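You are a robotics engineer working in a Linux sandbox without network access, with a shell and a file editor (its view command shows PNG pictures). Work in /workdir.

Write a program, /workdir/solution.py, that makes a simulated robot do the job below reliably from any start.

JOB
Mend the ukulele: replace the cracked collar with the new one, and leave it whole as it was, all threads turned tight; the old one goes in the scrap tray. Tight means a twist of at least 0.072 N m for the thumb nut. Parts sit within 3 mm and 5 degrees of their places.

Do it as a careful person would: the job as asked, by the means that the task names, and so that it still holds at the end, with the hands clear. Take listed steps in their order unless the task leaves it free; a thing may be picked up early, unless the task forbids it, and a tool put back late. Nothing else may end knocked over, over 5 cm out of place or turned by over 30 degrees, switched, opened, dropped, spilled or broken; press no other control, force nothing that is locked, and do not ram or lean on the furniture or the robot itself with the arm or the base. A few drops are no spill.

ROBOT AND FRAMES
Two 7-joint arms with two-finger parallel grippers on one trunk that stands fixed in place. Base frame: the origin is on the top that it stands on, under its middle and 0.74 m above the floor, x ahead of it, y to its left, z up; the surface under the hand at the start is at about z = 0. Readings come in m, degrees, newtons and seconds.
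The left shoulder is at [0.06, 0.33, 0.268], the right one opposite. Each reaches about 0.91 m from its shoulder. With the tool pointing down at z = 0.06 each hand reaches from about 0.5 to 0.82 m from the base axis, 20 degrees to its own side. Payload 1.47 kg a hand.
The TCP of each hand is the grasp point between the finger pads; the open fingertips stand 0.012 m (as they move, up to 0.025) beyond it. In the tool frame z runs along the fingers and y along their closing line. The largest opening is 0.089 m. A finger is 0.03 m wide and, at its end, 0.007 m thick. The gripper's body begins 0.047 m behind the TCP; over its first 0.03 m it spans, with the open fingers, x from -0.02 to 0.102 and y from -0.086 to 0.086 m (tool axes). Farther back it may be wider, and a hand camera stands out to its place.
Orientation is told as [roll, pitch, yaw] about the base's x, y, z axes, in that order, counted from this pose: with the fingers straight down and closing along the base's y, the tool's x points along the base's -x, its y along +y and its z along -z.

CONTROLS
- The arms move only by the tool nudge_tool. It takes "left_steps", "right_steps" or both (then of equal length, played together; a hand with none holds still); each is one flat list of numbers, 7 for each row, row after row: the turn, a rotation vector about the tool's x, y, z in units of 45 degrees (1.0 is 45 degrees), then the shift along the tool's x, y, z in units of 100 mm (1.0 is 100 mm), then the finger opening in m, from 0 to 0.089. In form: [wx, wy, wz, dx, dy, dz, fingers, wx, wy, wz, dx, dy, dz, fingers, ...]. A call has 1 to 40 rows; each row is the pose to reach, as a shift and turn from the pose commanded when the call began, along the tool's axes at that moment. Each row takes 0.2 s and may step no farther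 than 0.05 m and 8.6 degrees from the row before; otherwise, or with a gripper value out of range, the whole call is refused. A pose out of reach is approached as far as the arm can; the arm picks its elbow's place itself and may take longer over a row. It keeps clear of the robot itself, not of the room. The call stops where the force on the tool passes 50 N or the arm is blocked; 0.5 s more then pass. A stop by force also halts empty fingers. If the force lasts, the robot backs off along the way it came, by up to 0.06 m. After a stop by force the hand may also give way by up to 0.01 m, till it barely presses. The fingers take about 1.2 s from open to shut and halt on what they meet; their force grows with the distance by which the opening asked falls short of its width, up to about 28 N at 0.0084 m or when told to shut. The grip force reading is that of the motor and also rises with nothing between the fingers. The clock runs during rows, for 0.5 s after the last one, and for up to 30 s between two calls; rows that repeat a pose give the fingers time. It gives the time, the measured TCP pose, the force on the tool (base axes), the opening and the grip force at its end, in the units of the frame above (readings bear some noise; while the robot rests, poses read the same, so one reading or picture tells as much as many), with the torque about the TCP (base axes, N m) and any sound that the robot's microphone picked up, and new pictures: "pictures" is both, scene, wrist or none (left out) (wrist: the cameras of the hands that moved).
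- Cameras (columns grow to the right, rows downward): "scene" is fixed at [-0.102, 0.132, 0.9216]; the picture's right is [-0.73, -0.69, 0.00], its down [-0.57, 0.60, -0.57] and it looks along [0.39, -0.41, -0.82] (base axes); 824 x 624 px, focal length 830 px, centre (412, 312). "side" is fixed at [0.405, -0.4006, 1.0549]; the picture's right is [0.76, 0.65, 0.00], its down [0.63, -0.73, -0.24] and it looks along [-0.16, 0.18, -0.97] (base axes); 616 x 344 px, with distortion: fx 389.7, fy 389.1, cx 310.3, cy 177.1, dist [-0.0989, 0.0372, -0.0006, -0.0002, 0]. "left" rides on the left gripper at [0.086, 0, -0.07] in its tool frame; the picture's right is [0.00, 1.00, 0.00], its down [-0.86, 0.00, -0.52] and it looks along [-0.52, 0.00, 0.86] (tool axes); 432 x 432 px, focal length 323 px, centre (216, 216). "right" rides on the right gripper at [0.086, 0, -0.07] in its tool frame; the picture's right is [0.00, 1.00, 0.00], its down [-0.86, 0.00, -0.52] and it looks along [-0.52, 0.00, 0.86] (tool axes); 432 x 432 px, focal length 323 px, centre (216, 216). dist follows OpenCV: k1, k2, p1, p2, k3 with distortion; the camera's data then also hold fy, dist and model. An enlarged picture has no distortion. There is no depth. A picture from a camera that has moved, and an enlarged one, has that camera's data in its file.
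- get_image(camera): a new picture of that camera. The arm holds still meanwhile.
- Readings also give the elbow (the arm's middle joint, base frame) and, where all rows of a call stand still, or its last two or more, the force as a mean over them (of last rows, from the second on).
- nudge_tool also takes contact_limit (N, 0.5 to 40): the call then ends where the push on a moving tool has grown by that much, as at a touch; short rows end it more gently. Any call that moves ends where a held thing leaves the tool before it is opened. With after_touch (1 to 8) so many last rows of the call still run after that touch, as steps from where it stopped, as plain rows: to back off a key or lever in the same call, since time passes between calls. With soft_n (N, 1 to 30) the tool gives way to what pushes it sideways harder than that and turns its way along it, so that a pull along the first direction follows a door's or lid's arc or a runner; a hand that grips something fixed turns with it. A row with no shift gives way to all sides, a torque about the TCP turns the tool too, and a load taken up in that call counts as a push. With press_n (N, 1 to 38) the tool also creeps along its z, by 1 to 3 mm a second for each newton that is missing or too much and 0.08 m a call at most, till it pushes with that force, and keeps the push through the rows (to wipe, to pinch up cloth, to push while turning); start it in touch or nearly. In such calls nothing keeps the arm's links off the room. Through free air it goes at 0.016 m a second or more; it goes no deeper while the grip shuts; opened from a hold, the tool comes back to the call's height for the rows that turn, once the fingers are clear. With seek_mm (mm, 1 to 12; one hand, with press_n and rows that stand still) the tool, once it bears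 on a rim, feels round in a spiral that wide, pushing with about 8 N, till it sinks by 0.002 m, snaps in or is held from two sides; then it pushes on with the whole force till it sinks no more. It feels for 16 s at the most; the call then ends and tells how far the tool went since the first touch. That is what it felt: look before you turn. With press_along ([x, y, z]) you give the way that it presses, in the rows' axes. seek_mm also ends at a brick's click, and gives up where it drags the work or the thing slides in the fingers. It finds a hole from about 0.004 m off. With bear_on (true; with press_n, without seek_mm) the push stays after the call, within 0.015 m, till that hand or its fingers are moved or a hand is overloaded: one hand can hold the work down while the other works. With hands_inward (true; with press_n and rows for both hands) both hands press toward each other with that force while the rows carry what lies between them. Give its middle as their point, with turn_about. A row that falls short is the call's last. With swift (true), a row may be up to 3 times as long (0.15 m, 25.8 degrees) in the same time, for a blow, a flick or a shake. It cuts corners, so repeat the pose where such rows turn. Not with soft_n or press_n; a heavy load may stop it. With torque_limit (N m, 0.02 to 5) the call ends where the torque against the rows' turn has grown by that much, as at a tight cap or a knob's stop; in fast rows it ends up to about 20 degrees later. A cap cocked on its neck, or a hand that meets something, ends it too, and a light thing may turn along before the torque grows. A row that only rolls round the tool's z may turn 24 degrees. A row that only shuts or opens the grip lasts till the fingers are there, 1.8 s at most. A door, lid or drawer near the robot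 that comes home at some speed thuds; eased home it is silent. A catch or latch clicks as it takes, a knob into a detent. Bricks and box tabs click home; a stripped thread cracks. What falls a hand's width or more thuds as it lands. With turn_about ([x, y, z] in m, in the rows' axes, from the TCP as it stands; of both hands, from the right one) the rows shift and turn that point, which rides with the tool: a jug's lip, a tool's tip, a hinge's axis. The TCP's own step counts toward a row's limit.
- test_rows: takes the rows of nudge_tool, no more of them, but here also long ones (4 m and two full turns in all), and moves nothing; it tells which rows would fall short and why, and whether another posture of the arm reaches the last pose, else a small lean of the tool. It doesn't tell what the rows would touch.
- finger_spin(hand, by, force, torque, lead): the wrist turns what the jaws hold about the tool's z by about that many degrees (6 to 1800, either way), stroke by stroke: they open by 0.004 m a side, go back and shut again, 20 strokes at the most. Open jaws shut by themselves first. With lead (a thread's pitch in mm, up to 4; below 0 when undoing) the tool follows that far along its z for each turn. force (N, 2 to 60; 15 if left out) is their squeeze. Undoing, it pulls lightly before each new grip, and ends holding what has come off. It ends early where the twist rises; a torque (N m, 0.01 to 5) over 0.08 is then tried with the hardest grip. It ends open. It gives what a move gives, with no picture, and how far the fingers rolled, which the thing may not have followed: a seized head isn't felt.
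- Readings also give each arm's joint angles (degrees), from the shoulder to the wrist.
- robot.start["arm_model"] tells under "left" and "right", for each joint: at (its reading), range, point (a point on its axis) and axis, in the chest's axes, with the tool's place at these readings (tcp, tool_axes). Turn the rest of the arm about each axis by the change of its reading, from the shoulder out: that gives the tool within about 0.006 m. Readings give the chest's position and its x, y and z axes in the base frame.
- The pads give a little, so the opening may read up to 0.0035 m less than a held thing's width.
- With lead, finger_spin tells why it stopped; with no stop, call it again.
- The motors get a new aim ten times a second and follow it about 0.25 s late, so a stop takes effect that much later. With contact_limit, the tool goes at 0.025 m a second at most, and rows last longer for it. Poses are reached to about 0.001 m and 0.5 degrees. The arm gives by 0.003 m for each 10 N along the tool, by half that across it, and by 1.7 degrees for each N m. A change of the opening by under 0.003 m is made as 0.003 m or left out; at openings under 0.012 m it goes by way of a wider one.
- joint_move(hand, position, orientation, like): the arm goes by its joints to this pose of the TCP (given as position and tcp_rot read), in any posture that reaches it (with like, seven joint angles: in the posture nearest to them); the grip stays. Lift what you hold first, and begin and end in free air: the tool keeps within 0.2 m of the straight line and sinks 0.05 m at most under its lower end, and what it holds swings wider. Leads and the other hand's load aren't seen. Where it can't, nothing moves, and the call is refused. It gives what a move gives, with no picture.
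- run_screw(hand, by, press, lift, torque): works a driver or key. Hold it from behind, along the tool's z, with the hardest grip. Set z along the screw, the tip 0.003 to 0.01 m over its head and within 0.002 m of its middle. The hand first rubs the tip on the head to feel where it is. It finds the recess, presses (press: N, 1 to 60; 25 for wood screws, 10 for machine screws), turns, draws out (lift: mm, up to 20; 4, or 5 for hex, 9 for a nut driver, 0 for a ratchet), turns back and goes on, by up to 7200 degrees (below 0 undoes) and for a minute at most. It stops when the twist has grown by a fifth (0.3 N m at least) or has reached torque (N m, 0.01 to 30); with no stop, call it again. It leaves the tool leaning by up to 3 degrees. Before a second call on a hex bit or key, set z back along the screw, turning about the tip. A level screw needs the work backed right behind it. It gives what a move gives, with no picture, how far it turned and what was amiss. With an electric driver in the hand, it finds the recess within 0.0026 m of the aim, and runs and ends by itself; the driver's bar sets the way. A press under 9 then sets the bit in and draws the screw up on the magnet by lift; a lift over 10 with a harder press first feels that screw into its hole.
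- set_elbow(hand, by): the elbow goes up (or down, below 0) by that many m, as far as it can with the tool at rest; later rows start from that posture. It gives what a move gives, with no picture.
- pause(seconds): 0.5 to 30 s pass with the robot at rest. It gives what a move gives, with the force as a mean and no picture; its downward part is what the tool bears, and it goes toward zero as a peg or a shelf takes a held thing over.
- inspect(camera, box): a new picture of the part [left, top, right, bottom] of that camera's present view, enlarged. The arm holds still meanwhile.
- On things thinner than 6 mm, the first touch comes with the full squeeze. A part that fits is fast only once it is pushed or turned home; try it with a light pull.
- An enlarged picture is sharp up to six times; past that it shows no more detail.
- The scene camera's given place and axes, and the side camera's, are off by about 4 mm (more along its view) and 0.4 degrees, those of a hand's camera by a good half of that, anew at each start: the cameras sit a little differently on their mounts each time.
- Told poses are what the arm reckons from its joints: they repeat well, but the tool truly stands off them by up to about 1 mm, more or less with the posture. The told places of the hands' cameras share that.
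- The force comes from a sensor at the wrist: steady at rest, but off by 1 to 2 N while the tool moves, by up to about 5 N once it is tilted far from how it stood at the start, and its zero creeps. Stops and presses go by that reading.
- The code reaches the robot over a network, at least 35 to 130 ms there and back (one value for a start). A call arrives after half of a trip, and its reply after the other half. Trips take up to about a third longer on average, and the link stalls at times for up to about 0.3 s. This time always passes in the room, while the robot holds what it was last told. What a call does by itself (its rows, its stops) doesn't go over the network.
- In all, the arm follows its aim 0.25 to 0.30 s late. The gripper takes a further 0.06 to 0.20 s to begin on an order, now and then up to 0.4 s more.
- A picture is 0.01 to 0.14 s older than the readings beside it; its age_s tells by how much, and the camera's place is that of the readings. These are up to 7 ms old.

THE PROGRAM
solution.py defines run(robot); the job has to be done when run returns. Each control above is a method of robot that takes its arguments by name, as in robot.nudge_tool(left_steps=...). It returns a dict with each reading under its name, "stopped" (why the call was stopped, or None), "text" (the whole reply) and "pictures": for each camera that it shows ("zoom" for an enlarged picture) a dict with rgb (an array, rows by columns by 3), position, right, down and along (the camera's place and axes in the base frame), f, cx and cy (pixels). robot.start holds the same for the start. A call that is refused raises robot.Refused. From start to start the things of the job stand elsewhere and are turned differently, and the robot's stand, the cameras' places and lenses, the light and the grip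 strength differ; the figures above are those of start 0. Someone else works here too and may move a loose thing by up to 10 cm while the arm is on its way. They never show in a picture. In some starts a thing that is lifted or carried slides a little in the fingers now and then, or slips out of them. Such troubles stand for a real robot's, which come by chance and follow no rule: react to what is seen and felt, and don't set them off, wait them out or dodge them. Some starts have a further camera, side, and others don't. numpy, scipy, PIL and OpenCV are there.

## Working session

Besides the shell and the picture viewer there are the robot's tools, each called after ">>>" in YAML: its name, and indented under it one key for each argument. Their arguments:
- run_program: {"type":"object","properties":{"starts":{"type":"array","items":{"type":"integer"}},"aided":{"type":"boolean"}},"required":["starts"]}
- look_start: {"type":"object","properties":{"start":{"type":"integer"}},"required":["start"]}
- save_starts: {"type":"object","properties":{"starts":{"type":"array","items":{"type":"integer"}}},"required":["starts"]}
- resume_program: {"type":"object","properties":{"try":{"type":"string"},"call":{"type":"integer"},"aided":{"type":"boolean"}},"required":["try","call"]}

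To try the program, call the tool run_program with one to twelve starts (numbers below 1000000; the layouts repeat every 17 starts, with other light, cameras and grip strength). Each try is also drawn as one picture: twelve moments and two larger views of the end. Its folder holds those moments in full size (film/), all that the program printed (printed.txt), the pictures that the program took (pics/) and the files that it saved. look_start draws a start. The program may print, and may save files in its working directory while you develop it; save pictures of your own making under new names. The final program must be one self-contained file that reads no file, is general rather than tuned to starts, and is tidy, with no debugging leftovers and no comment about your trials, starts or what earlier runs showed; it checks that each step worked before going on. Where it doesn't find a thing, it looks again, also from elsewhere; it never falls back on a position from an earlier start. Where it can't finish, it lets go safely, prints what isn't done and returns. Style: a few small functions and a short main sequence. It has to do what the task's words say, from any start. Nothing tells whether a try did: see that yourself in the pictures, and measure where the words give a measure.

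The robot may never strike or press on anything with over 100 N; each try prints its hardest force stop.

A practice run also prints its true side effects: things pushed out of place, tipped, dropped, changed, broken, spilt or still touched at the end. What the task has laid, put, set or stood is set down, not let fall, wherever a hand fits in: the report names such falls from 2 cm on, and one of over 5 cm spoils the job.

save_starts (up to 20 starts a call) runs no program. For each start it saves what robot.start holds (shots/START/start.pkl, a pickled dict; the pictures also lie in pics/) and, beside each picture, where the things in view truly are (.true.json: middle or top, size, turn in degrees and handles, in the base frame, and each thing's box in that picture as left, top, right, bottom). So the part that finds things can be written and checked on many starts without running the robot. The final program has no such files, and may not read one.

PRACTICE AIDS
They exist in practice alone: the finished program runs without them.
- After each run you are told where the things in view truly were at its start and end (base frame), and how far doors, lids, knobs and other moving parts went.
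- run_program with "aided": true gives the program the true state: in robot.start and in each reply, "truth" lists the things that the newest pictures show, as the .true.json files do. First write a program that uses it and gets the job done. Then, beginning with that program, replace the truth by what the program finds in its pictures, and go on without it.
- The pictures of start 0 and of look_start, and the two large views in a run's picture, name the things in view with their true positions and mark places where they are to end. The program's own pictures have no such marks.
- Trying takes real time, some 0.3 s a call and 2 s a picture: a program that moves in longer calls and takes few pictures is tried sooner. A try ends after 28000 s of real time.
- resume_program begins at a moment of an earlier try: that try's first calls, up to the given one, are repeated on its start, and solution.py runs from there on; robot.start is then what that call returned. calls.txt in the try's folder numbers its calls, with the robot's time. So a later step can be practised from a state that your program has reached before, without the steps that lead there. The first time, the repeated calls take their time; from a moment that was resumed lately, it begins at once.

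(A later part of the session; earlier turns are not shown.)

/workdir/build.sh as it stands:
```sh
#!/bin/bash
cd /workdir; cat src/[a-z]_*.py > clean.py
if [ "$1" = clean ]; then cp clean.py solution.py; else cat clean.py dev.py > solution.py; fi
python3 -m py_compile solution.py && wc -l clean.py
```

```bash
cd /workdir; cat src/d_find.py src/e_hand.py src/f_look.py
```

```text
# ---------------------------------------------------------------- finding things by colour

def tint(pic, colour):
    """How strongly each pixel shows that colour, judged against the table's own."""
    r, g, b = np.moveaxis((pic['rgb'].astype(np.float32) + 4) / pic['table'], -1, 0)
    total = r + g + b
    return {'yellow': (g - b) / total, 'red': (r - g - 2 * np.maximum(g - b, 0)) / total,
            'white': np.log(np.minimum(r, b)), 'black': -np.log(np.maximum(r, b))}[colour]


def blobs(pic, colour, z):
    """How much each pixel looks like the middle of a small part of that colour at the height z."""
    size = scale(pic, UP * z + pic['position'] * [1, 1, 0])
    disc = cv2.getStructuringElement(cv2.MORPH_ELLIPSE, (int(0.028 * size) | 1,) * 2)
    small = cv2.morphologyEx(cv2.GaussianBlur(tint(pic, colour), (0, 0), 1), cv2.MORPH_TOPHAT, disc)
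    return cv2.GaussianBlur(small, (0, 0), 0.005 * size) - cv2.GaussianBlur(small, (0, 0), 0.012 * size)


def peaks(image, count):
    """The pixels of the highest peaks."""
    v, u = np.nonzero(image == cv2.dilate(image, np.ones((11, 11))))
    return np.column_stack([u, v])[np.argsort(-image[v, u])[:count]] + 0.5


def guess_nuts(pic):
    """The four places in the pegs' pattern that look most like brass nuts."""
    brass = blobs(pic, 'yellow', NUT_LEVEL)
    grids = np.array([unproject(pic, pixel, NUT_LEVEL) + (PEG_GRID - corner) @ turned(yaw).T
                      for pixel in peaks(brass, 12) for corner in PEG_GRID[:2] for yaw in range(0, 360, 3)])
    return grids[np.sqrt(lookup(brass, project(pic, grids)).clip(0)).sum(1).argmax()]


def scrap_tray(pic):
    """The middle of the red tray's floor, if all of the tray is in view."""
    red = (cv2.GaussianBlur(tint(pic, 'red'), (0, 0), 1) > 0.24).astype(np.uint8)
    for contour in cv2.findContours(red, cv2.RETR_EXTERNAL, cv2.CHAIN_APPROX_SIMPLE)[0]:
        middle, sides, _ = cv2.minAreaRect(contour)
        middle = unproject(pic, np.add(middle, 0.5), 0.015)
        if np.allclose(np.sort(sides) / scale(pic, middle), (0.075, 0.1), atol=0.01):
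            return at_height(middle, TRAY_FLOOR)


def bare(pic, around=None):
    """The pixels of the bare table, and of the bare surface round that point."""
    xx, _, yy = edge_tensor(pic, 1.0)
    smooth = cv2.erode((xx + yy < 0.028 ** 2).astype(np.uint8), np.ones((3, 3)))
    areas = cv2.connectedComponents(smooth, connectivity=4)[1]
    keep = [np.bincount(areas[areas > 0]).argmax()]
    if around is not None:
        u, v = project(pic, around + ring(20, 20, 0)).astype(int).clip(0, len(areas) - 1).T
        keep.append(np.bincount(areas[v, u], areas[v, u] > 0).argmax())
    return (np.isin(areas, keep) & (areas > 0)).astype(np.uint8)


def free_spots(pic, pegs):
    """Roomy places on the table, the best first: near the pegs, but not right beside them or the robot."""
    spots = grid(np.arange(0.14, 0.42, 0.01), np.arange(-0.24, 0.13, 0.01), [0])
    free, pixels, size = np.pad(bare(pic), 1), project(pic, spots) + 1, scale(pic, spots[0])
    room = lookup(cv2.distanceTransform(free, cv2.DIST_L2, 5), pixels) / size
    openness = lookup(cv2.GaussianBlur(np.float32(free), (0, 0), 0.06 * size), pixels)
    to_pegs, to_posts = apart(spots[:, None], pegs), apart(spots[:, None], POSTS)
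    merit = (room.clip(0, 0.05) + 0.05 * openness - 0.1 * to_pegs[:, 0]
             + 0.3 * to_pegs.min(1).clip(0, 0.095) + 0.4 * to_posts.min(1).clip(0, 0.22))
    order = [k for k in np.argsort(-merit) if room[k] > 0.035]
    return spots[order] if order else None


# ---------------------------------------------------------------- the hand

class Hand:
    """The left hand. It is moved by the place of its fingertips and the tool's axes, both in the base frame."""

    def __init__(self, robot):
        self.robot, self.opening, self.load = robot, OPEN, None
        self.read(robot.start)
        self.first = robot.start['pictures']['left'], self.tips, self.axes
        self.camera_error, self.overview, self.blocked = np.zeros(3), None, []

    def read(self, reply):
        axes = Rotation.from_euler('xyz', reply['left_tcp_rot'], degrees=True).as_matrix() @ tool(0)
        tips = reply['left_position'] + TIP * axes[:, 2]
        if self.load:
            turn = axes @ self.axes.T
            self.load.centre, self.load.axes = tips + turn @ (self.load.centre - self.tips), turn @ self.load.axes
        self.aim = self.tips, self.axes = tips, axes
        self.gap, self.wrist = reply['left_finger_gap'], reply['left_joint angles'][6]
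        return reply.get('stopped')

    def turn_to(self, tips, axes):
        """The turn about the upright that keeps the wrist joint in its range, and that joint's angle after it."""
        swing = bearing(tips - SHOULDER) - bearing(self.tips - SHOULDER)
        wrist = wrap(self.wrist + heading(axes) - heading(self.axes) - swing)
        return wrist - self.wrist + swing, wrist

    def path(self, start, end, step=0.04):
        """The poses along the straight way between two poses."""
        turn = self.turn_to(*end)[0] - self.turn_to(*start)[0]
        lean = Rotation.from_matrix(turned(-turn) @ end[1] @ start[1].T).as_rotvec(degrees=True)
        count = int(max(np.linalg.norm(end[0] - start[0]) / step, np.linalg.norm([turn, *lean]) / 8.5)) + 1
        return [(start[0] + (end[0] - start[0]) * t,
                 turned(turn * t) @ Rotation.from_rotvec(lean * t, degrees=True).as_matrix() @ start[1])
                for t in np.append(np.arange(1, count + 1) / count, 1)]

    def rows(self, poses):
        (start, before), rows = self.aim, []
        for tips, axes in poses:
            turn = Rotation.from_matrix(before.T @ axes).as_rotvec(degrees=True) / 45
            if rows and turn @ rows[-1][:3] < -1:   # past half a turn
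                turn *= 1 - 8 / np.linalg.norm(turn)
            rows.append([*turn, *before.T @ (tips - start - TIP * (axes - before)[:, 2]) * 10, self.opening])
        return np.ravel(rows).tolist()

    def way_to(self, tips, axes, *then):
        """A way there, and on through further poses, that the arm can take: direct, or turning at one end only."""
        for via in [], [(tips, self.aim[1])], [(self.aim[0], axes)]:
            way = [*via, (tips, axes), *then]
            poses = [pose for leg in zip([self.aim] + way, way) for pose in self.path(*leg)[::-3][::-1]]
            if 'fall short' not in self.robot.test_rows(left_steps=self.rows(poses))['text']:
                return way

    def reaches(self, tips, axes, z):
        """Whether the hand can get over that place at the height z, and from there down to it."""
        over = at_height(tips, z), tool(heading(axes))
        return abs(self.turn_to(*over)[1]) < 160 and self.way_to(*over, (tips, axes))

    def travel(self, tips, axes, opening=None):
        way = self.way_to(tips, axes)
        if not way:
            raise Trouble('the hand cannot get there')
        for pose in way:
            self.move(*pose, opening)

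    def move(self, tips=None, axes=None, opening=None, step=0.04, **feel):
        """Goes there in a straight line. With a limit or a press in feel it may end early; it tells if it did."""
        tips, axes = self.aim[0] if tips is None else tips, self.aim[1] if axes is None else axes
        self.opening = self.opening if opening is None else opening
        while len(poses := self.path(self.aim, (tips, axes), step)) > 40:
            self.move(*poses[25], step=step)
        stopped = self.read(self.robot.nudge_tool(left_steps=self.rows(poses), **feel))
        if self.load and self.gap < self.load.width / 2:
            lost, self.load, self.opening = self.load, None, 0.035
            lost.seen = False
            self.move()
            raise Trouble(f'the {lost.name} slipped out')
        if not feel and (stopped or np.linalg.norm(tips - self.tips) > 0.004):
            raise Trouble(stopped or 'the hand fell short')
        if 'press_n' not in feel:
            self.aim = at_height(tips, self.tips[2]) if stopped else tips, axes
        return stopped

    def sink(self, tips, axes):
        """Lowers the open fingers gently; a pose that they cannot get down to is not tried again."""
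        if self.move(tips, axes, step=0.005, contact_limit=5) and self.tips[2] > tips[2] + 0.002:
            self.blocked.append((tips, axes))
            raise Trouble('something is in the way of the fingers')

    def release(self):
        self.load = None
        self.move(opening=self.gap + 0.012)

    def rise(self, z):
        self.move(at_height(self.aim[0], max(z, self.aim[0][2])))

    def look_down(self):
        pic = self.robot.get_image(camera='left')['pictures']['left']
        self.overview = dict(pic, position=pic['position'] - self.axes @ self.camera_error,
                             table=np.median(pic['rgb'], axis=(0, 1)).astype(np.float32) + 4)
        return self.overview

    def look_at(self, point, half=0.024):
        """An enlarged picture from the hand's camera that reaches this far round the point."""
        pic, tips, axes = self.first
        point = tips + axes @ self.axes.T @ (point - self.tips) + axes @ self.camera_error
        middle = len(pic['rgb']) / 2
        half = np.clip(half * scale(pic, point), middle / 6, middle)
        u, v = project(pic, point).clip(half, 2 * middle - half)
        box = [int(u - half), int(v - half), int(u + half), int(v + half)]
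        pic = self.robot.inspect(camera='left', box=box)['pictures']['zoom']
        return dict(pic, position=pic['position'] - self.axes @ self.camera_error, table=self.overview['table'])


# ---------------------------------------------------------------- looking

def look_for(hand, what, finder):
    """Looks straight down from one place after another till the finder makes something of the picture."""
    for view in VIEWS:
        if hand.way_to(at_height(view, 0.31), tool(0, 31)):
            hand.travel(at_height(view, 0.31), tool(0, 31), None if hand.load else OPEN)
            found = finder(hand.look_down())
            if found is not None:
                return found
    raise Trouble(f'I cannot find {what}')


def sight(hand, part, near=None, depths=(-0.003, 0, 0.003), least=0.55, pic=None, loose=False):
    """Looks closely at where the part should be. Tells whether it is there, and if so notes its pose."""
    near = part.centre if near is None else near
    pic = pic or hand.look_at(near)
    places = [unproject(pic, project(pic, near), near[2] + depth) for depth in depths]
    score, centre, axes = fit(pic, part, list(product(places, part.upright)), 0.008, held=hand.load is part)
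    for rests in part.toppled if loose and score < 0.85 else []:
        other = fit(pic, part, list(product(places, rests)), 0.008)
        if other[0] > score + 0.04:
            score, centre, axes = other
    inside = project(pic, centre + 0.75 * part.body @ axes.T)
    yellow = np.percentile(lookup(tint(pic, 'yellow'), inside), 70) > 0.1
    part.seen = score > least and yellow == (part.colour == 'yellow')
    if part.seen:
        part.centre, part.axes = centre, axes
    return part.seen


def on_peg(peg, point):
    return apart(point, peg.top) < 0.005


def confirm(hand, part):
    """Looks again from a little aside: a likeness of another size, at another height, then seems to move."""
    first, (tips, _) = part.centre, hand.aim
    hand.move(tips + [0, 0.04, 0])
    same = sight(hand, part, loose=True) and apart(first, part.centre) < 0.003
    hand.move(tips)
    return same


def search(hand, peg, part):
    """Finds a loose part: where it was last, or else at any speck of its colour."""
    def finder(pic):
        places = [unproject(pic, pixel, part.height / 2) for pixel in peaks(blobs(pic, part.colour, 0), 14)]
        if last is not None:
            places.sort(key=lambda place: apart(place, last))
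        for place in [part.centre] * bool(part.seen) + places:
            depths = part.height / 2 - place[2] + np.array([0, 0.02, 0.042, 0.07])
            if (sight(hand, part, place, depths, least=0.66, loose=True)
                    and apart(peg.all[1:], part.centre).min() > 0.012 and confirm(hand, part)):
                return part.centre
        part.centre, part.seen = last, False

    last = part.centre
    look_for(hand, f'the {part.name}', finder)


def fit_nuts(hand, nut, guesses):
    """The middles of the four nuts and the picture that they are in; None if they are not there."""
    pic = hand.look_at(guesses.mean(0), 0.055)
    found = [nut.centre for guess in guesses if sight(hand, nut, guess, least=0.45, pic=pic)]
    return (np.array(found), pic) if len(found) == 4 else None


def grid_yaw(nuts):
    """The direction across the headstock."""
    return np.angle((nuts @ [1, 1j, 0]) @ (PEG_GRID @ [1, -1j, 0]), deg=True)


def find_peg(hand, nut):
    """Finds the peg whose collar is yellowed and cracked, and the way to turn the hand for it."""
    nuts, _ = look_for(hand, 'the pegs', lambda pic: fit_nuts(hand, nut, guess_nuts(pic)))
    for yaw in sorted(grid_yaw(nuts) + np.arange(4) * 90, key=lambda yaw: abs(wrap(yaw))):
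        over = nuts.mean(0) + 0.04 * UP
        if not hand.reaches(over, tool(yaw), over[2]):
            continue
        hand.travel(over, tool(yaw))
        nuts, pic = fit_nuts(hand, nut, nuts) or (nuts, None)
        if pic:
            near_side = ring(8.5, 8.5, -25)[np.r_[-8:9]] @ tool(yaw).T * [1, 1, -1]
            yellow = lookup(tint(pic, 'yellow'), project(pic, nuts[:, None] + near_side)).mean(1)
            if np.diff(np.sort(yellow))[-1] > 0.06:
                k = yellow.argmax()
                outward = grid_yaw(nuts) + (180 if PEG_GRID[k, 0] > 0 else 0)
                for yaw in outward, outward + 180:
                    if hand.reaches(nuts[k], tool(yaw), over[2]):
                        return SimpleNamespace(top=nuts[k] + UP * nut.height / 2, all=np.roll(nuts, -k, 0), yaw=yaw)
    raise Trouble('I cannot make out a cracked collar within reach')


def measure_peg(hand, peg, nut):
    """Looks at the peg's nut from several sides and touches it. That places the peg and sets the camera right."""
    over, slopes, seen = peg.top + 0.016 * UP, [], []
    for yaw in peg.yaw + np.array([90, 180, 270, 0]):
        if hand.reaches(over, tool(yaw), over[2]):
            hand.travel(over, tool(yaw), 0.04)
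            if sight(hand, nut, peg.top - UP * nut.height / 2):
                slopes.append(np.hstack([np.eye(3)[:, :2], hand.axes]))
                seen.append(nut.centre + UP * nut.height / 2)
    if len(seen) < 2:
        raise Trouble('I cannot see the thumb nut from two sides')
    hand.move(at_height(np.mean(seen, axis=0), over[2]), opening=0)
    if not hand.move(hand.aim[0] - 0.025 * UP, step=0.001, contact_limit=2):
        raise Trouble('I cannot feel the thumb nut')
    z = hand.tips[2] + 0.001   # shut fingers are that much shorter
    x = np.linalg.lstsq(np.vstack(slopes), np.ravel(seen - UP * z), rcond=None)[0]
    peg.top, hand.camera_error = at_height(x, z), hand.camera_error + x[2:]
    peg.clear = peg.top[2] + 0.022
    hand.rise(peg.clear)


def roomiest(hand, peg, poses, middle=None):
    """Of these poses, the one within reach that leaves the fingers and the gripper's body the most room."""
    fingers = grid(np.linspace(-0.017, 0.017, 7), (-0.027, -0.02, 0.02, 0.027), [0])
    body = grid(np.linspace(-0.03, 0.11, 15), np.linspace(-0.09, 0.09, 19), (-0.07, -0.15, -0.23, -0.31))
    free = bare(hand.overview, middle)

    def room(pose):
        tips, axes = pose
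        at_fingers, at_body = (tips + patch @ axes.T * [1, 1, 0] for patch in (fingers, body))
        shares = [lookup(free, project(hand.overview, points)).mean() for points in (at_fingers, at_body)]
        over_pegs = apart(at_body[:, None], peg.all).min() < 0.012
        blocked = sum(apart(tips, t) < 0.006 and abs(axes[:, 1] @ a[:, 1]) > 0.9 for t, a in hand.blocked)
        off = abs(wrap(heading(axes) - peg.yaw)) / 1000 + (0 if middle is None else 30 * apart(tips, middle))
        return 4 * shares[0] + shares[1] - over_pegs - 5 * blocked - off

    for pose in sorted(poses, key=room, reverse=True)[:40]:
        if hand.reaches(*pose, peg.clear):
            return pose
    raise Trouble('the hand cannot reach there')


def askew(hand, peg, button):
    """Whether the button under the nut is turned from its place."""
    hand.rise(peg.clear)
    hand.travel(at_height(peg.top, peg.clear), tool(peg.yaw))
    poses = [(button.home, turned(peg.yaw + turn)) for turn in range(-20, 21)]
    return abs(wrap(heading(match(hand.look_at(button.home), button, poses, 0.0016)[2]) - peg.yaw)) > 4.5
```

```bash
cd /workdir; cat src/g_steps.py; cat dev.py
```

```text
# ---------------------------------------------------------------- handling

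def spin(hand, peg, nut, by, **more):
    """Turns the nut on its stud with the fingertips well above the button; tells why the turning stopped."""
    sight(hand, nut)
    z = max(nut.centre[2] + 0.0025, nut.home[2] + 0.0045) - nut.height / 2
    hand.move(at_height(peg.top, z), tool(heading(hand.aim[1])), 0.026, step=0.005)
    return hand.read(hand.robot.finger_spin(hand='left', by=by, lead=float(np.copysign(0.7, by)), **more)) or ''


def unscrew(hand, peg, nut):
    for _ in range(6):
        if 'come off' in spin(hand, peg, nut, -720, force=30):
            hand.opening, nut.centre = 0, hand.tips + 0.002 * UP
            return
    raise Trouble('the thumb nut does not come off')


def pick(hand, peg, part):
    """Finds the part, grips it as it rests and lifts it clear of the pegs."""
    if not (part.seen and on_peg(peg, part.centre)):
        search(hand, peg, part)
    loose, tips, axes = not on_peg(peg, part.centre), part.centre, tool(peg.yaw)
    if loose:
        poses = [(part.centre + shift * grip[:, 0], grip) for shift in (0, -0.01, 0.01) for grip in part.grips()]
        tips, axes = roomiest(hand, peg, poses, part.centre)
    beside = tips - part.centre
    hand.travel(at_height(tips, peg.clear), axes, part.span(axes[:, 1]) + 0.018)
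    for close in False, True:
        if close:
            hand.sink(part.centre + beside + 0.018 * UP, axes)
        if not sight(hand, part, loose=loose):
            raise Trouble(f'the {part.name} is no longer there')
        axes = max(part.grips(), key=lambda grip: np.sum(grip * axes))
    if part.threaded and not loose:
        unscrew(hand, peg, part)
    else:
        foot = part.centre[2] - part.span(UP) / 2
        hand.sink(at_height(part.centre + beside, foot + (0.0025 if part.stands() else 0.006)), axes)
        hand.move(opening=0)
    if abs(hand.gap - part.span(axes[:, 1])) > 0.0035:
        hand.move(opening=0.035)
        raise Trouble(f'the fingers missed the {part.name}')
    hand.load = part
    hand.move(at_height(hand.aim[0], peg.clear), step=0.01)


def tip_up(hand, peg, part):
    """Tips the held part towards upright and sets it down so on the table."""
    spots = free_spots(hand.overview, peg.all)
    if spots is None:
        raise Trouble('there is no room on the table')
    poses = [(spot + 0.012 * UP, tool(bearing(spot - SHOULDER) + turn, LEANS[1]))   # wrist away from the shoulder
             for spot in spots[::7] for turn in range(-100, 101, 25)]
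    tips, axes = roomiest(hand, peg, poses)
    over = at_height(tips, peg.clear), tool(heading(axes))
    hand.travel(*over)
    hand.move(tips + 0.03 * UP, axes)
    hand.move(tips - 0.005 * UP, step=0.003, contact_limit=3)
    hand.release()
    hand.rise(0.055)
    hand.move(*over)


def take(hand, peg, part):
    """Gets the part into the hand, upright."""
    for _ in range(3):
        if not hand.load:
            pick(hand, peg, part)
        if part.stands():
            return
        tip_up(hand, peg, part)
    raise Trouble(f'the {part.name} does not stand up')


def put(hand, peg, part, goal, yaw):
    """Lines the held part up over the goal, lowers it till it bears, lets go and checks that it is there."""
    over = peg.top[2] if on_peg(peg, goal) else goal[2] + 0.012
    hand.travel(at_height(goal, peg.clear), tool(yaw))
    hand.move(at_height(goal, over + 0.015))
    sight(hand, part)
    turn = turned(wrap(yaw - heading(part.axes), 180) * part.keyed + heading(part.axes)) @ part.axes.T
    tips = goal - turn @ (part.centre - hand.tips)
    hand.move(tips + UP * (over + 0.004 + part.height / 2 - goal[2]), turn @ hand.axes)
    hand.move(tips - 0.003 * UP, step=0.002, contact_limit=3)
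    if on_peg(peg, goal) and part.centre[2] > goal[2] + 0.0025:
        hand.move(press_n=8, seek_mm=3)
    if part.centre[2] > goal[2] + 0.0025:
        raise Trouble(f'the {part.name} does not go down')
    hand.release()
    hand.move(hand.aim[0] + 0.02 * UP, step=0.01)
    if not sight(hand, part) or np.linalg.norm(part.centre - goal) > (0.0025 if on_peg(peg, goal) else 0.01):
        raise Trouble(f'the {part.name} did not stay where it was put')
    hand.rise(peg.clear)


# ---------------------------------------------------------------- the steps

def set_down(hand, peg, part, spot):
    _, axes = roomiest(hand, peg, [(spot, tool(yaw)) for yaw in range(0, 360, 15)], spot)
    take(hand, peg, part)
    put(hand, peg, part, spot + UP * part.height / 2, heading(axes))


def lay_aside(hand, peg, part):
    set_down(hand, peg, part, look_for(hand, 'room on the table', lambda pic: free_spots(pic, peg.all))[0])


def scrap(hand, peg, part):
    set_down(hand, peg, part, look_for(hand, 'the scrap tray', scrap_tray))


def scrapped(hand, part):
    tray = look_for(hand, 'the scrap tray', scrap_tray)
    return sight(hand, part, loose=True) and apart(tray, part.centre) < 0.022


def put_on(hand, peg, part):
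    take(hand, peg, part)
    put(hand, peg, part, part.home + UP * THREAD * part.threaded, peg.yaw)


def tighten(hand, peg, nut):
    hand.move(at_height(peg.top, peg.top[2] + 0.012), tool(peg.yaw), 0.03)
    for twist in [TWIST] * 8 + [0.8 * TWIST] * 2:   # a weak grip gets the lesser one, which is tight still
        if 'torque asked for' in spin(hand, peg, nut, 360, force=20, torque=twist):
            break
    else:
        raise Trouble('the thumb nut does not get tight')
    hand.rise(peg.top[2] + 0.012)
    hand.move(axes=tool(peg.yaw))
    if not sight(hand, nut) or nut.centre[2] > nut.home[2] + 0.0015:
        raise Trouble('the thumb nut is not down on the button')


def persist(step, hand, *things):
    """Does a step; after a mishap the hand rises and the step starts afresh."""
    for attempt in range(8):
        try:
            if attempt:
                hand.rise(0.1)
            return step(hand, *things)
        except Trouble as trouble:
            print(f'{step.__name__}: {trouble}')
    raise Trouble('I give up')


def survey(hand, *stack):
    """Finds the peg and notes the places of the parts on it, given from the top down."""
    peg = find_peg(hand, stack[0])
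    measure_peg(hand, peg, stack[0])
    level = peg.top
    for part in stack:
        part.centre = part.home = level - UP * part.height / 2
        part.seen, level = True, level - UP * part.height
    return peg


def let_go(hand, peg):
    """Sets down what the hand still holds, on the table if it can, and withdraws."""
    with suppress(Trouble):
        if hand.load:
            lay_aside(hand, peg, hand.load)
    with suppress(Trouble):
        if hand.load:
            hand.move(at_height(hand.aim[0], 0), step=0.004, contact_limit=3)
            hand.release()
    with suppress(Trouble):
        hand.rise(0.2)


def run(robot):
    hand, peg = Hand(robot), None
    nut, button, old, new = make_parts()
    rebuild = [(put_on, button), (put_on, nut), (tighten, nut)]
    steps = [(lay_aside, nut), (lay_aside, button), (scrap, old), (put_on, new), *rebuild]
    try:
        robot.joint_move(hand='right', **PARKED)
        peg = persist(survey, hand, nut, button, old)
        new.home = old.home
        for _ in range(2):   # the second round mends what the checks find amiss
            while steps:
                persist(steps[0][0], hand, peg, steps[0][1])
                del steps[0]
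            if askew(hand, peg, button):
                steps += [(lay_aside, nut), *rebuild]
            if not scrapped(hand, old):
                steps += [(scrap, old)]
            if not steps:
                break
    except (Trouble, robot.Refused) as trouble:
        print(trouble)
    for step, part in steps:
        print(f'not done: {step.__name__}, {part.name}')
    let_go(hand, peg)


# ===== development logging =====
import pickle as _pk, traceback as _tb, sys as _sys
_LOG = open('log.txt', 'w'); _SHOTS = []; _T = {}
def _log(*a): print(f"{_T.get('t', 0):6.1f}", *a, file=_LOG, flush=True)
def _mm(v): return np.round(np.asarray(v) * 1000, 1).tolist()
class _Proxy:
    def __init__(s, r): s._r = r; s.start = r.start; s.Refused = r.Refused; s.n = 0
    def __getattr__(s, name):
        def call(**k):
            d = getattr(s._r, name)(**k); s.n += 1
            if 'time_s' in d: _T['t'] = d['time_s']
            if 'truth' in d and d['truth']: _T['truth'] = d['truth']
            rest = {a: b for a, b in k.items() if a != 'left_steps'}
            if name == 'finger_spin' or (name == 'nudge_tool' and (rest or d['stopped'])):
                _log(f'#{s.n}', name, rest, d.get('fingers rolled', ''), _mm(d['left_position']), d['left_tcp_rot'], 'gap', d['left_finger_gap'], 'F', d['left_force'], (d['stopped'] or '')[:60 if 'commanded' in (d['stopped'] or '') else 200])
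            if name == 'joint_move': _log('parked', d.get('right_joint angles'), d['stopped'])
            if name == 'nudge_tool' and len(k['left_steps']) > 42 and not rest: _log(f'  #{s.n} J', np.round(d['left_joint angles']).astype(int).tolist(), _mm(d['left_position']), d['left_tcp_rot'], len(k['left_steps']) // 7)
            if name == 'test_rows' and 'fall short' in d['text']: _log('  test_rows', d['text'][:200].replace('\n', ' '))
            if name == 'nudge_tool' and ('out of reach' in d['text'] or 'sound' in d['text']): _log(f'#{s.n} TEXT', [l for l in d['text'].split('\n') if 'reach' in l or 'sound' in l])
            _T['n'] = s.n
            if 'left_elbow' in d: _T['elbow'] = min(_T.get('elbow', 9), d['left_elbow'][2])
            return d
        return call
def _wrap_look(name):
    f = getattr(Hand, name)
    def g(self, *a):
        pic = f(self, *a)
        _SHOTS.append(dict(n=_T['n'], pic=pic, point=a[0] if a else None, tips=self.tips, axes=self.axes, fits=[], truth=_T.get('truth')))
        return pic
    setattr(Hand, name, g)
_wrap_look('look_at'); _wrap_look('look_down')
_fit0 = fit
def fit(pic, part, poses, reach, held=False):
    out = _fit0(pic, part, poses, reach, held); _T['fit'] = out
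    _SHOTS[-1]['fits'].append((part.name, held, *out)); return out
_sight0 = sight
def sight(hand, part, *a, **k):
    n0 = len(_SHOTS[-1]['fits']) if k.get('pic') else 0; ok = _sight0(hand, part, *a, **k); fs = _SHOTS[-1]['fits'][n0:]; s, c, ax = max(fs, key=lambda f: f[2] + 0.04 * (f is fs[0]))[2:]
    _log(f"  #{_T['n']} [{len(_SHOTS) - 1}] sight", part.name, 'held' if hand.load is part else '', bool(ok), [round(float(f[2]), 2) for f in fs], _mm(c), 'yaw', round(heading(ax), 1), 'tilt', round(np.degrees(np.arccos(np.clip(ax[2, 2], -1, 1))), 1), _mm(hand.axes.T @ (c - hand.tips)) if hand.load is part else '')
    return ok
def _wrap(name):
    f = globals()[name]
    def g(*a, **k):
        _log(f"#{_T.get('n')}", name, *[x.name for x in a if isinstance(x, Part)], *[_mm(x) for x in a if isinstance(x, np.ndarray) and x.shape == (3,)])
        try: out = f(*a, **k)
        except Trouble as e: _log('TROUBLE in', name, e); raise
        if name in ('askew', 'scrapped'): _log('  ', name, out)
        if name == 'roomiest': _log('   pose', _mm(out[0]), _mm(out[0] - a[2][0][0]), round(float(heading(out[1]))))
        if name == 'measure_peg': _log('   peg', _mm(a[1].top), 'yaw', round(a[1].yaw, 1), 'cam', _mm(a[0].camera_error))
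        return out
    g.__name__ = name; globals()[name] = g
for _n in 'find_peg measure_peg search roomiest scrapped pick tip_up lay_aside scrap put_on tighten put set_upright askew let_go'.split():
    if _n in globals(): _wrap(_n)
_run0 = run
def run(robot):
    try: _run0(_Proxy(robot))
    except BaseException: _log(_tb.format_exc()); print(_tb.format_exc()[-600:])
    finally:
        _log('END elbow', _T.get('elbow'))
        for s in _SHOTS: s['pic'] = dict(s['pic'], rgb=cv2.imencode('.png', s['pic']['rgb'])[1])
        _pk.dump(_SHOTS, open('shots.pkl', 'wb'))
```

```bash
cd /workdir; ./build.sh; ls runs | tail -3; ls runs/029_start9; cat summ.py
```

```text
736 clean.py
027_start9
028_start9
029_start9
calls.txt
film
film.png
log.txt
pics
printed.txt
shots.pkl
solution.py
import json,pickle,glob,sys
for i in (map(int,sys.argv[1:])):
    d=pickle.load(open(f'shots/{i}/start.pkl','rb'))
    th={}
    for f in glob.glob(f'shots/{i}/pics/*.true.json'):
        for t in json.load(open(f))['things']:
            p=t.get('centre',t.get('top'))
            th[(t['name'],tuple(p))]=t
    print('==',i,list(d['pictures']),'L',d['left_position'],d['left_tcp_rot'],'R',d['right_position'],d['right_tcp_rot'], 'cam',d['pictures']['scene']['position'])
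    seen=set()
    for (n,p),t in sorted(th.items()):
        if n in('peg button','thumb nut') and n in seen: continue
        if n=='collar' and p[2]>0.03:
            if 'c' in seen: continue
            seen.add('c')
        seen.add(n)
        print('   ',n,p,t['size'],t['yaw'],t.get('foot_top_z',''))
```

>>> run_program:
  starts: [2,8,12,16]
  aided: true

```text
start 2: the program ran to its end; ended at 650 s after 255 calls; force stops 0; side effects: pressed on partition with the arm or base; picture: runs/030_start2/film.png
truly, at the start (base frame, m): collar middle [0.133, -0.217, 0.009], turned -64.0 degrees; peg button middle [0.258, -0.196, 0.06], turned -45.0 degrees; collar middle [0.288, -0.166, 0.047], turned -45.0 degrees; peg button middle [0.288, -0.166, 0.06], turned -45.0 degrees; collar middle [0.222, -0.16, 0.047], turned -45.0 degrees; peg button middle [0.222, -0.16, 0.06], turned -45.0 degrees; collar middle [0.252, -0.13, 0.047], turned -45.0 degrees; peg button middle [0.252, -0.13, 0.06], turned -45.0 degrees; thumb nut middle [0.258, -0.196, 0.073], turned -45.0 degrees; thumb nut middle [0.288, -0.166, 0.073], turned -45.0 degrees; thumb nut middle [0.222, -0.16, 0.073], turned -45.0 degrees; thumb nut middle [0.252, -0.13, 0.073], turned -45.0 degrees; cracked collar middle [0.258, -0.196, 0.047], turned -45.0 degrees; koa scrap top [0.182, -0.029, 0.004], turned 62.0 degrees; leaflet middle [0.536, -0.045, 0.133], turned -35.0 degrees; scrap tray middle [0.182, -0.029, 0.01], turned 62.0 degrees
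truly, at the end (base frame, m): collar middle [0.259, -0.196, 0.047], turned -32.0 degrees; peg button middle [0.258, -0.196, 0.06], turned -45.0 degrees; collar middle [0.288, -0.166, 0.047], turned -45.0 degrees; peg button middle [0.288, -0.166, 0.06], turned -45.0 degrees; collar middle [0.222, -0.16, 0.047], turned -45.0 degrees; peg button middle [0.222, -0.16, 0.06], turned -45.0 degrees; collar middle [0.252, -0.13, 0.047], turned -45.0 degrees; peg button middle [0.252, -0.13, 0.06], turned -45.0 degrees; thumb nut middle [0.258, -0.196, 0.073], turned 144.0 degrees; thumb nut middle [0.288, -0.166, 0.073], turned -45.0 degrees; thumb nut middle [0.222, -0.16, 0.073], turned -45.0 degrees; thumb nut middle [0.252, -0.13, 0.073], turned -45.0 degrees; cracked collar middle [0.18, -0.029, 0.009], turned -107.0 degrees; koa scrap top [0.182, -0.029, 0.004], turned 62.0 degrees; leaflet middle [0.536, -0.045, 0.133], turned -35.0 degrees; scrap tray middle [0.182, -0.029, 0.01], turned 62.0 degrees
scrap: stopped in row 23 (left hand): the arm was blocked (forearm on something outside); the commanded pose is now the measured one
scrap: stopped in row 3 (left hand): the arm was blocked (forearm on something outside); the commanded pose is now the measured one
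scrap: stopped in row 3 (left hand): the arm was blocked (forearm on something outside); the commanded pose is now the measured one
scrap: stopped in row 4 (left hand): the arm was blocked (forearm on something outside); the commanded pose is now the measured one
scrap: stopped in row 4 (left hand): the arm was blocked (forearm on something outside); the commanded pose is now the measured one

start 8: the program ran to its end; ended at 655 s after 240 calls; force stops 0; side effects: none; picture: runs/030_start8/film.png
truly, at the start (base frame, m): collar middle [0.15, 0.015, 0.009], turned -77.0 degrees; peg button middle [0.244, -0.171, 0.06], turned -90.0 degrees; collar middle [0.286, -0.171, 0.047], turned -90.0 degrees; peg button middle [0.286, -0.171, 0.06], turned -90.0 degrees; collar middle [0.244, -0.12, 0.047], turned -90.0 degrees; peg button middle [0.244, -0.12, 0.06], turned -90.0 degrees; collar middle [0.286, -0.12, 0.047], turned -90.0 degrees; peg button middle [0.286, -0.12, 0.06], turned -90.0 degrees; thumb nut middle [0.244, -0.171, 0.073], turned -90.0 degrees; thumb nut middle [0.286, -0.171, 0.073], turned -90.0 degrees; thumb nut middle [0.244, -0.12, 0.073], turned -90.0 degrees; thumb nut middle [0.286, -0.12, 0.073], turned -90.0 degrees; cracked collar middle [0.244, -0.171, 0.047], turned -90.0 degrees; koa scrap top [0.377, -0.194, 0.004], turned 90.0 degrees; leaflet middle [0.551, -0.207, 0.133], turned -96.0 degrees; scrap tray middle [0.377, -0.194, 0.01], turned 90.0 degrees
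truly, at the end (base frame, m): collar middle [0.244, -0.171, 0.047], turned -112.0 degrees; peg button middle [0.244, -0.171, 0.06], turned -90.0 degrees; collar middle [0.286, -0.171, 0.047], turned -90.0 degrees; peg button middle [0.286, -0.171, 0.06], turned -90.0 degrees; collar middle [0.244, -0.12, 0.047], turned -90.0 degrees; peg button middle [0.244, -0.12, 0.06], turned -90.0 degrees; collar middle [0.286, -0.12, 0.047], turned -90.0 degrees; peg button middle [0.286, -0.12, 0.06], turned -90.0 degrees; thumb nut middle [0.244, -0.171, 0.073], turned 54.0 degrees; thumb nut middle [0.286, -0.171, 0.073], turned -90.0 degrees; thumb nut middle [0.244, -0.12, 0.073], turned -90.0 degrees; thumb nut middle [0.286, -0.12, 0.073], turned -90.0 degrees; cracked collar middle [0.377, -0.194, 0.009], turned 88.0 degrees; koa scrap top [0.377, -0.194, 0.004], turned 90.0 degrees; wax tin middle [0.305, -0.755, 0.017], turned -102.0 degrees; scrap tray middle [0.377, -0.194, 0.01], turned 90.0 degrees

start 12: the program ran to its end; ended at 721 s after 258 calls; force stops 0; side effects: pressed on partition with the arm or base; picture: runs/030_start12/film.png
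truly, at the start (base frame, m): collar middle [0.059, -0.14, 0.009], turned -67.0 degrees; peg button middle [0.258, -0.196, 0.06], turned -45.0 degrees; collar middle [0.288, -0.166, 0.047], turned -45.0 degrees; peg button middle [0.288, -0.166, 0.06], turned -45.0 degrees; collar middle [0.222, -0.16, 0.047], turned -45.0 degrees; peg button middle [0.222, -0.16, 0.06], turned -45.0 degrees; collar middle [0.252, -0.13, 0.047], turned -45.0 degrees; peg button middle [0.252, -0.13, 0.06], turned -45.0 degrees; thumb nut middle [0.258, -0.196, 0.073], turned -45.0 degrees; thumb nut middle [0.288, -0.166, 0.073], turned -45.0 degrees; thumb nut middle [0.222, -0.16, 0.073], turned -45.0 degrees; thumb nut middle [0.252, -0.13, 0.073], turned -45.0 degrees; cracked collar middle [0.258, -0.196, 0.047], turned -45.0 degrees; koa scrap top [0.191, -0.019, 0.004], turned 31.0 degrees; leaflet middle [0.473, 0.055, 0.133], turned -45.0 degrees; scrap tray middle [0.191, -0.019, 0.01], turned 31.0 degrees
truly, at the end (base frame, m): collar middle [0.258, -0.196, 0.047], turned 140.0 degrees; peg button middle [0.258, -0.196, 0.06], turned 135.0 degrees; collar middle [0.288, -0.166, 0.047], turned -45.0 degrees; peg button middle [0.288, -0.166, 0.06], turned -45.0 degrees; collar middle [0.222, -0.16, 0.047], turned -45.0 degrees; peg button middle [0.222, -0.16, 0.06], turned -45.0 degrees; collar middle [0.252, -0.13, 0.047], turned -45.0 degrees; peg button middle [0.252, -0.13, 0.06], turned -45.0 degrees; thumb nut middle [0.258, -0.196, 0.073], turned -113.0 degrees; thumb nut middle [0.288, -0.166, 0.073], turned -45.0 degrees; thumb nut middle [0.222, -0.16, 0.073], turned -45.0 degrees; thumb nut middle [0.252, -0.13, 0.073], turned -45.0 degrees; cracked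 collar middle [0.19, -0.021, 0.009], turned 34.0 degrees; koa scrap top [0.191, -0.019, 0.004], turned 31.0 degrees; leaflet middle [0.473, 0.055, 0.133], turned -45.0 degrees; scrap tray middle [0.191, -0.019, 0.01], turned 31.0 degrees
put_on: stopped in row 7 (left hand): the arm was blocked (forearm on something outside); the commanded pose is now the measured one
put_on: stopped in row 3 (left hand): the arm was blocked (forearm on something outside); the commanded pose is now the measured one
put_on: stopped in row 3 (left hand): the arm was blocked (forearm on something outside); the commanded pose is now the measured one
put_on: stopped in row 3 (left hand): the arm was blocked (forearm on something outside); the commanded pose is now the measured one
put_on: stopped in row 4 (left hand): the arm was blocked (forearm on something outside); the commanded pose is now the measured one
put_on: the peg button is no longer there

start 16: the program ran to its end; ended at 675 s after 241 calls; force stops 0; side effects: none; picture: runs/030_start16/film.png
truly, at the start (base frame, m): collar middle [0.202, 0.02, 0.009], turned -88.0 degrees; peg button middle [0.294, -0.171, 0.06], turned -90.0 degrees; collar middle [0.336, -0.171, 0.047], turned -90.0 degrees; peg button middle [0.336, -0.171, 0.06], turned -90.0 degrees; collar middle [0.294, -0.12, 0.047], turned -90.0 degrees; peg button middle [0.294, -0.12, 0.06], turned -90.0 degrees; collar middle [0.336, -0.12, 0.047], turned -90.0 degrees; peg button middle [0.336, -0.12, 0.06], turned -90.0 degrees; thumb nut middle [0.294, -0.171, 0.073], turned -90.0 degrees; thumb nut middle [0.336, -0.171, 0.073], turned -90.0 degrees; thumb nut middle [0.294, -0.12, 0.073], turned -90.0 degrees; thumb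 nut middle [0.336, -0.12, 0.073], turned -90.0 degrees; cracked collar middle [0.294, -0.171, 0.047], turned -90.0 degrees; koa scrap top [0.39, 0.06, 0.004], turned -125.0 degrees; leaflet middle [0.596, -0.243, 0.133], turned -94.0 degrees; scrap tray middle [0.39, 0.06, 0.01], turned -125.0 degrees
truly, at the end (base frame, m): collar middle [0.294, -0.172, 0.047], turned -87.0 degrees; peg button middle [0.294, -0.171, 0.06], turned -91.0 degrees; collar middle [0.336, -0.171, 0.047], turned -90.0 degrees; peg button middle [0.336, -0.171, 0.06], turned -90.0 degrees; collar middle [0.294, -0.12, 0.047], turned -90.0 degrees; peg button middle [0.294, -0.12, 0.06], turned -90.0 degrees; collar middle [0.336, -0.12, 0.047], turned -90.0 degrees; peg button middle [0.336, -0.12, 0.06], turned -90.0 degrees; thumb nut middle [0.294, -0.171, 0.073], turned 43.0 degrees; thumb nut middle [0.336, -0.171, 0.073], turned -90.0 degrees; thumb nut middle [0.294, -0.12, 0.073], turned -90.0 degrees; thumb nut middle [0.336, -0.12, 0.073], turned -90.0 degrees; cracked collar middle [0.391, 0.06, 0.009], turned 46.0 degrees; koa scrap top [0.39, 0.06, 0.004], turned -125.0 degrees; wax tin middle [0.355, -0.755, 0.017], turned -102.0 degrees; blue tray middle [0.202, 0.02, 0.005], turned -88.0 degrees
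put_on: the thumb nut is no longer there
```

```bash
cd /workdir; grep -n -E "J |TROUBLE|pose|blocked|pick|scrap|tip_up" runs/030_start2/log.txt | cut -c1-190 | head -90
```

```text
7:   8.5   #9 J [63, 18, 6, 111, -2, 52, -64] [253.5, -166.0, 134.4] [-0.3, 0.1, 45.8] 8
13:  13.5   #14 J [76, 25, -7, 103, 4, 52, 22] [260.3, -197.7, 118.3] [0.0, 0.1, 135.2] 12
15:  17.0   #18 J [88, 26, -22, 103, 12, 53, 106] [260.4, -197.4, 117.9] [0.0, -0.2, -134.8] 12
17:  22.9   #22 J [64, 25, 6, 103, -3, 53, -64] [260.4, -197.7, 118.1] [0.1, 0.1, 45.1] 23
22:  31.9   #29 J [38, 11, 8, 87, 21, 103, -133] [303.5, -49.6, 332.1] [-0.2, 31.0, 0.1] 8
24:  31.9    pose [380.0, -130.0, 0.0] [0.0, 0.0, 0.0] -165
25:  31.9 #31 pick thumb nut
26:  34.3   #33 J [62, 24, 8, 103, -4, 54, -63] [258.6, -195.6, 125.6] [0.2, -0.2, 45.3] 8
41: 232.4   #59 J [58, 12, -15, 86, 24, 105, -136] [303.5, -51.8, 332.2] [0.1, 31.0, 0.1] 25
43: 232.4    pose [230.0, 100.0, 0.0] [0.0, 0.0, 0.0] -75
44: 232.4 #61 pick peg button
45: 234.8   #63 J [80, 24, -12, 103, 6, 53, -70] [258.4, -197.2, 124.5] [0.0, -0.1, 45.3] 8
51: 254.3   #71 J [68, -29, -15, 161, -10, 48, 166] [230.7, 99.5, 126.1] [0.3, 0.4, -75.1] 30
55: 269.8 #79 scrap cracked collar
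56: 276.0 #82 nudge_tool {}  [267.3, 15.2, 251.9] [-0.9, 18.4, 107.7] gap 0.0883 F [0.5, 0.3, 0.0] stopped in row 23 (left hand): the arm was blocked (forearm 
57: 276.0   #82 J [98, -42, -38, 147, -29, 52, 6] [267.3, 15.2, 251.9] [-0.9, 18.4, 107.7] 35
58: 276.0 TROUBLE in scrap stopped in row 23 (left hand): the arm was blocked (forearm on something outside); the commanded pose is now the measured one
59: 277.0 #83 scrap cracked collar
60: 279.3 #86 nudge_tool {}  [276.8, 12.2, 260.0] [-1.3, 19.1, 96.2] gap 0.0883 F [0.4, 0.5, 0.0] stopped in row 3 (left hand): the arm was blocked (forearm o
61: 279.3   #86 J [98, -41, -41, 145, -25, 52, -10] [276.8, 12.2, 260.0] [-1.3, 19.1, 96.2] 14
62: 279.3 TROUBLE in scrap stopped in row 3 (left hand): the arm was blocked (forearm on something outside); the commanded pose is now the measured one
63: 280.3 #87 scrap cracked collar
64: 284.1 #90 nudge_tool {}  [284.7, 9.5, 267.9] [-1.6, 20.0, 86.4] gap 0.0883 F [0.3, 0.5, 0.1] stopped in row 3 (left hand): the arm was blocked (forearm o
65: 284.1   #90 J [99, -40, -43, 142, -21, 53, -24] [284.7, 9.5, 267.9] [-1.6, 20.0, 86.4] 13
66: 284.1 TROUBLE in scrap stopped in row 3 (left hand): the arm was blocked (forearm on something outside); the commanded pose is now the measured one
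67: 285.1 #91 scrap cracked collar
68: 288.0 #94 nudge_tool {}  [292.0, 4.0, 278.1] [-1.6, 21.2, 73.6] gap 0.0883 F [0.1, 0.5, 0.0] stopped in row 4 (left hand): the arm was blocked (forearm o
69: 288.0   #94 J [102, -39, -47, 137, -16, 56, -40] [292.0, 4.0, 278.1] [-1.6, 21.2, 73.6] 12
70: 288.0 TROUBLE in scrap stopped in row 4 (left hand): the arm was blocked (forearm on something outside); the commanded pose is now the measured one
71: 289.0 #95 scrap cracked collar
72: 291.1 #98 nudge_tool {}  [295.5, -3.6, 286.6] [-1.1, 22.5, 59.7] gap 0.0883 F [-0.4, 0.6, -0.1] stopped in row 4 (left hand): the arm was blocked (forearm o
73: 291.1   #98 J [108, -36, -52, 131, -10, 60, -58] [295.5, -3.6, 286.6] [-1.1, 22.5, 59.7] 10
74: 291.1 TROUBLE in scrap stopped in row 4 (left hand): the arm was blocked (forearm on something outside); the commanded pose is now the measured one
75: 292.1 #99 scrap cracked collar
76: 294.6   #102 J [164, -40, -92, 88, -10, 100, -106] [303.3, -50.4, 332.2] [-0.1, 30.8, -0.1] 9
78: 294.6    pose [180.3, -29.7, 4.0] [0.0, 0.0, 0.0] -15
79: 294.6 #104 pick cracked collar
80: 294.6   test_rows left hand would fall short: row 2, 3 (row 2: joint 1 at its end (1 is at the shoulder); short by 0.005 m and 1.0 degrees; another posture of the arm reaches the last po
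81: 294.6   test_rows left hand would fall short: row 2, 3, 4, 5, 6 (row 2: joint 1 at its end (1 is at the shoulder); short by 0.071 m and 0.0 degrees; another posture of the arm reaches th
82: 297.0   #108 J [128, -16, -61, 106, -14, 82, -64] [289.9, -49.7, 335.4] [0.2, -0.1, 45.3] 8
83: 299.2   #109 J [114, 36, -53, 102, 32, 60, -87] [259.1, -195.7, 124.8] [0.0, -0.1, 45.2] 8
88: 307.3   #115 J [113, 35, -53, 102, 32, 60, -84] [259.0, -195.6, 125.3] [0.1, 0.0, 47.4] 7
90: 310.0   #117 J [131, -16, -59, 144, -19, 46, -109] [180.7, -29.7, 124.9] [0.1, 0.0, -14.9] 9
95: 320.2 #125 pick new collar
97: 322.3   #128 J [167, -29, -103, 88, 0, 99, -115] [303.3, -49.7, 332.3] [0.3, 30.9, 0.2] 7
101: 325.7   test_rows left hand would fall short: row 2, 3, 4, 5 (row 2: joint 1 at its end (1 is at the shoulder); short by 0.041 m and 7.0 degrees; no clear posture reaches the last pose 
102: 325.7   test_rows left hand would fall short: row 2, 3, 4, 5, 6, 7, 8 (row 2: joint 1 at its end (1 is at the shoulder); short by 0.093 m and 0.0 degrees; no clear posture reaches the l
103: 325.7   test_rows left hand would fall short: row 6, 7, 8 (row 6: the arm would meet the other arm; short by 0.068 m and 0.0 degrees; no clear posture reaches the last pose from here; i
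104: 325.7   test_rows left hand would fall short: row 2, 3, 4, 5 (row 2: joint 1 at its end (1 is at the shoulder); short by 0.052 m and 7.0 degrees; no clear posture reaches the last pose 
105: 325.7   test_rows left hand would fall short: row 2, 3, 4, 5, 6, 7, 8 (row 2: joint 1 at its end (1 is at the shoulder); short by 0.093 m and 0.0 degrees; no clear posture reaches the l
106: 325.7   test_rows left hand would fall short: row 6, 7, 8 (row 6: the arm would meet the other arm; short by 0.055 m and 0.0 degrees; no clear posture reaches the last pose from here; i
107: 325.7   test_rows left hand would fall short: row 2, 3, 4, 5 (row 2: joint 1 at its end (1 is at the shoulder); short by 0.046 m and 7.0 degrees; no clear posture reaches the last pose 
108: 325.7   test_rows left hand would fall short: row 2, 3, 4, 5, 6, 7, 8 (row 2: joint 1 at its end (1 is at the shoulder); short by 0.087 m and 0.0 degrees; no clear posture reaches the l
109: 325.7   test_rows left hand would fall short: row 6, 7, 8 (row 6: the arm would meet the other arm; short by 0.019 m and 0.0 degrees; no clear posture reaches the last pose from here; i
110: 325.7   test_rows left hand would fall short: row 2, 3, 4, 5 (row 2: joint 1 at its end (1 is at the shoulder); short by 0.065 m and 7.0 degrees; another posture of the arm reaches the 
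111: 325.7   test_rows left hand would fall short: row 2, 3, 4, 5, 6, 7 (row 2: joint 1 at its end (1 is at the shoulder); short by 0.093 m and 0.0 degrees; another posture of the arm reache
112: 325.7    pose [132.2, -218.7, 7.2] [0.0, 0.0, 0.0] 17
113: 325.7   test_rows left hand would fall short: row 2, 3 (row 2: joint 1 at its end (1 is at the shoulder); short by 0.065 m and 7.0 degrees; another posture of the arm reaches the last p
114: 325.7   test_rows left hand would fall short: row 2, 3, 4, 5 (row 2: joint 1 at its end (1 is at the shoulder); short by 0.093 m and 0.0 degrees; another posture of the arm reaches the 
115: 330.5   #150 J [122, 30, -46, 104, 26, 57, -98] [132.3, -218.2, 124.7] [0.2, 0.0, 16.7] 9
120: 341.2   #156 J [122, 30, -46, 105, 25, 56, -101] [134.3, -216.1, 125.0] [0.3, -0.1, 13.7] 11
126: 354.5 #166 pick peg button
128: 356.8   #169 J [88, 17, -52, 86, 32, 108, -142] [303.1, -48.7, 331.8] [-0.2, 31.0, 0.0] 8
132: 364.0    pose [229.1, 99.2, 8.5] [0.0, 0.0, 0.0] -75
133: 371.7   #177 J [27, -31, 28, 161, 19, 49, 144] [228.9, 99.8, 124.6] [0.1, -0.1, -74.7] 35
138: 388.3   #183 J [28, -31, 27, 161, 18, 48, 144] [230.4, 99.3, 124.9] [0.0, 0.0, -75.3] 11
140: 394.9   #185 J [40, 28, 34, 103, -18, 55, -53] [259.1, -196.1, 125.4] [-0.1, 0.0, 45.5] 30
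145: 411.2 #193 pick thumb nut
147: 413.5   #196 J [7, 14, 45, 88, 14, 100, -127] [303.3, -49.0, 331.3] [0.0, 30.7, 0.3] 8
151: 416.9    pose [380.3, -130.6, 4.5] [0.0, 0.0, 0.0] -170
152: 422.5   #204 J [23, 29, 37, 103, -20, 56, 79] [380.8, -130.4, 125.3] [0.0, -0.1, -170.0] 24
157: 433.9   #210 J [22, 29, 39, 102, -22, 56, 71] [382.2, -130.3, 125.1] [-0.1, -0.1, -177.9] 11
159: 438.1   #212 J [19, 42, 63, 101, -42, 64, -39] [258.4, -196.1, 125.2] [-0.1, 0.1, 45.2] 18
181: 645.1 #249 scrapped cracked collar
182: 647.5   #252 J [2, 16, 51, 88, 12, 100, -126] [302.7, -49.6, 332.3] [-0.1, 31.0, 0.2] 8
184: 647.5    scrapped True
```

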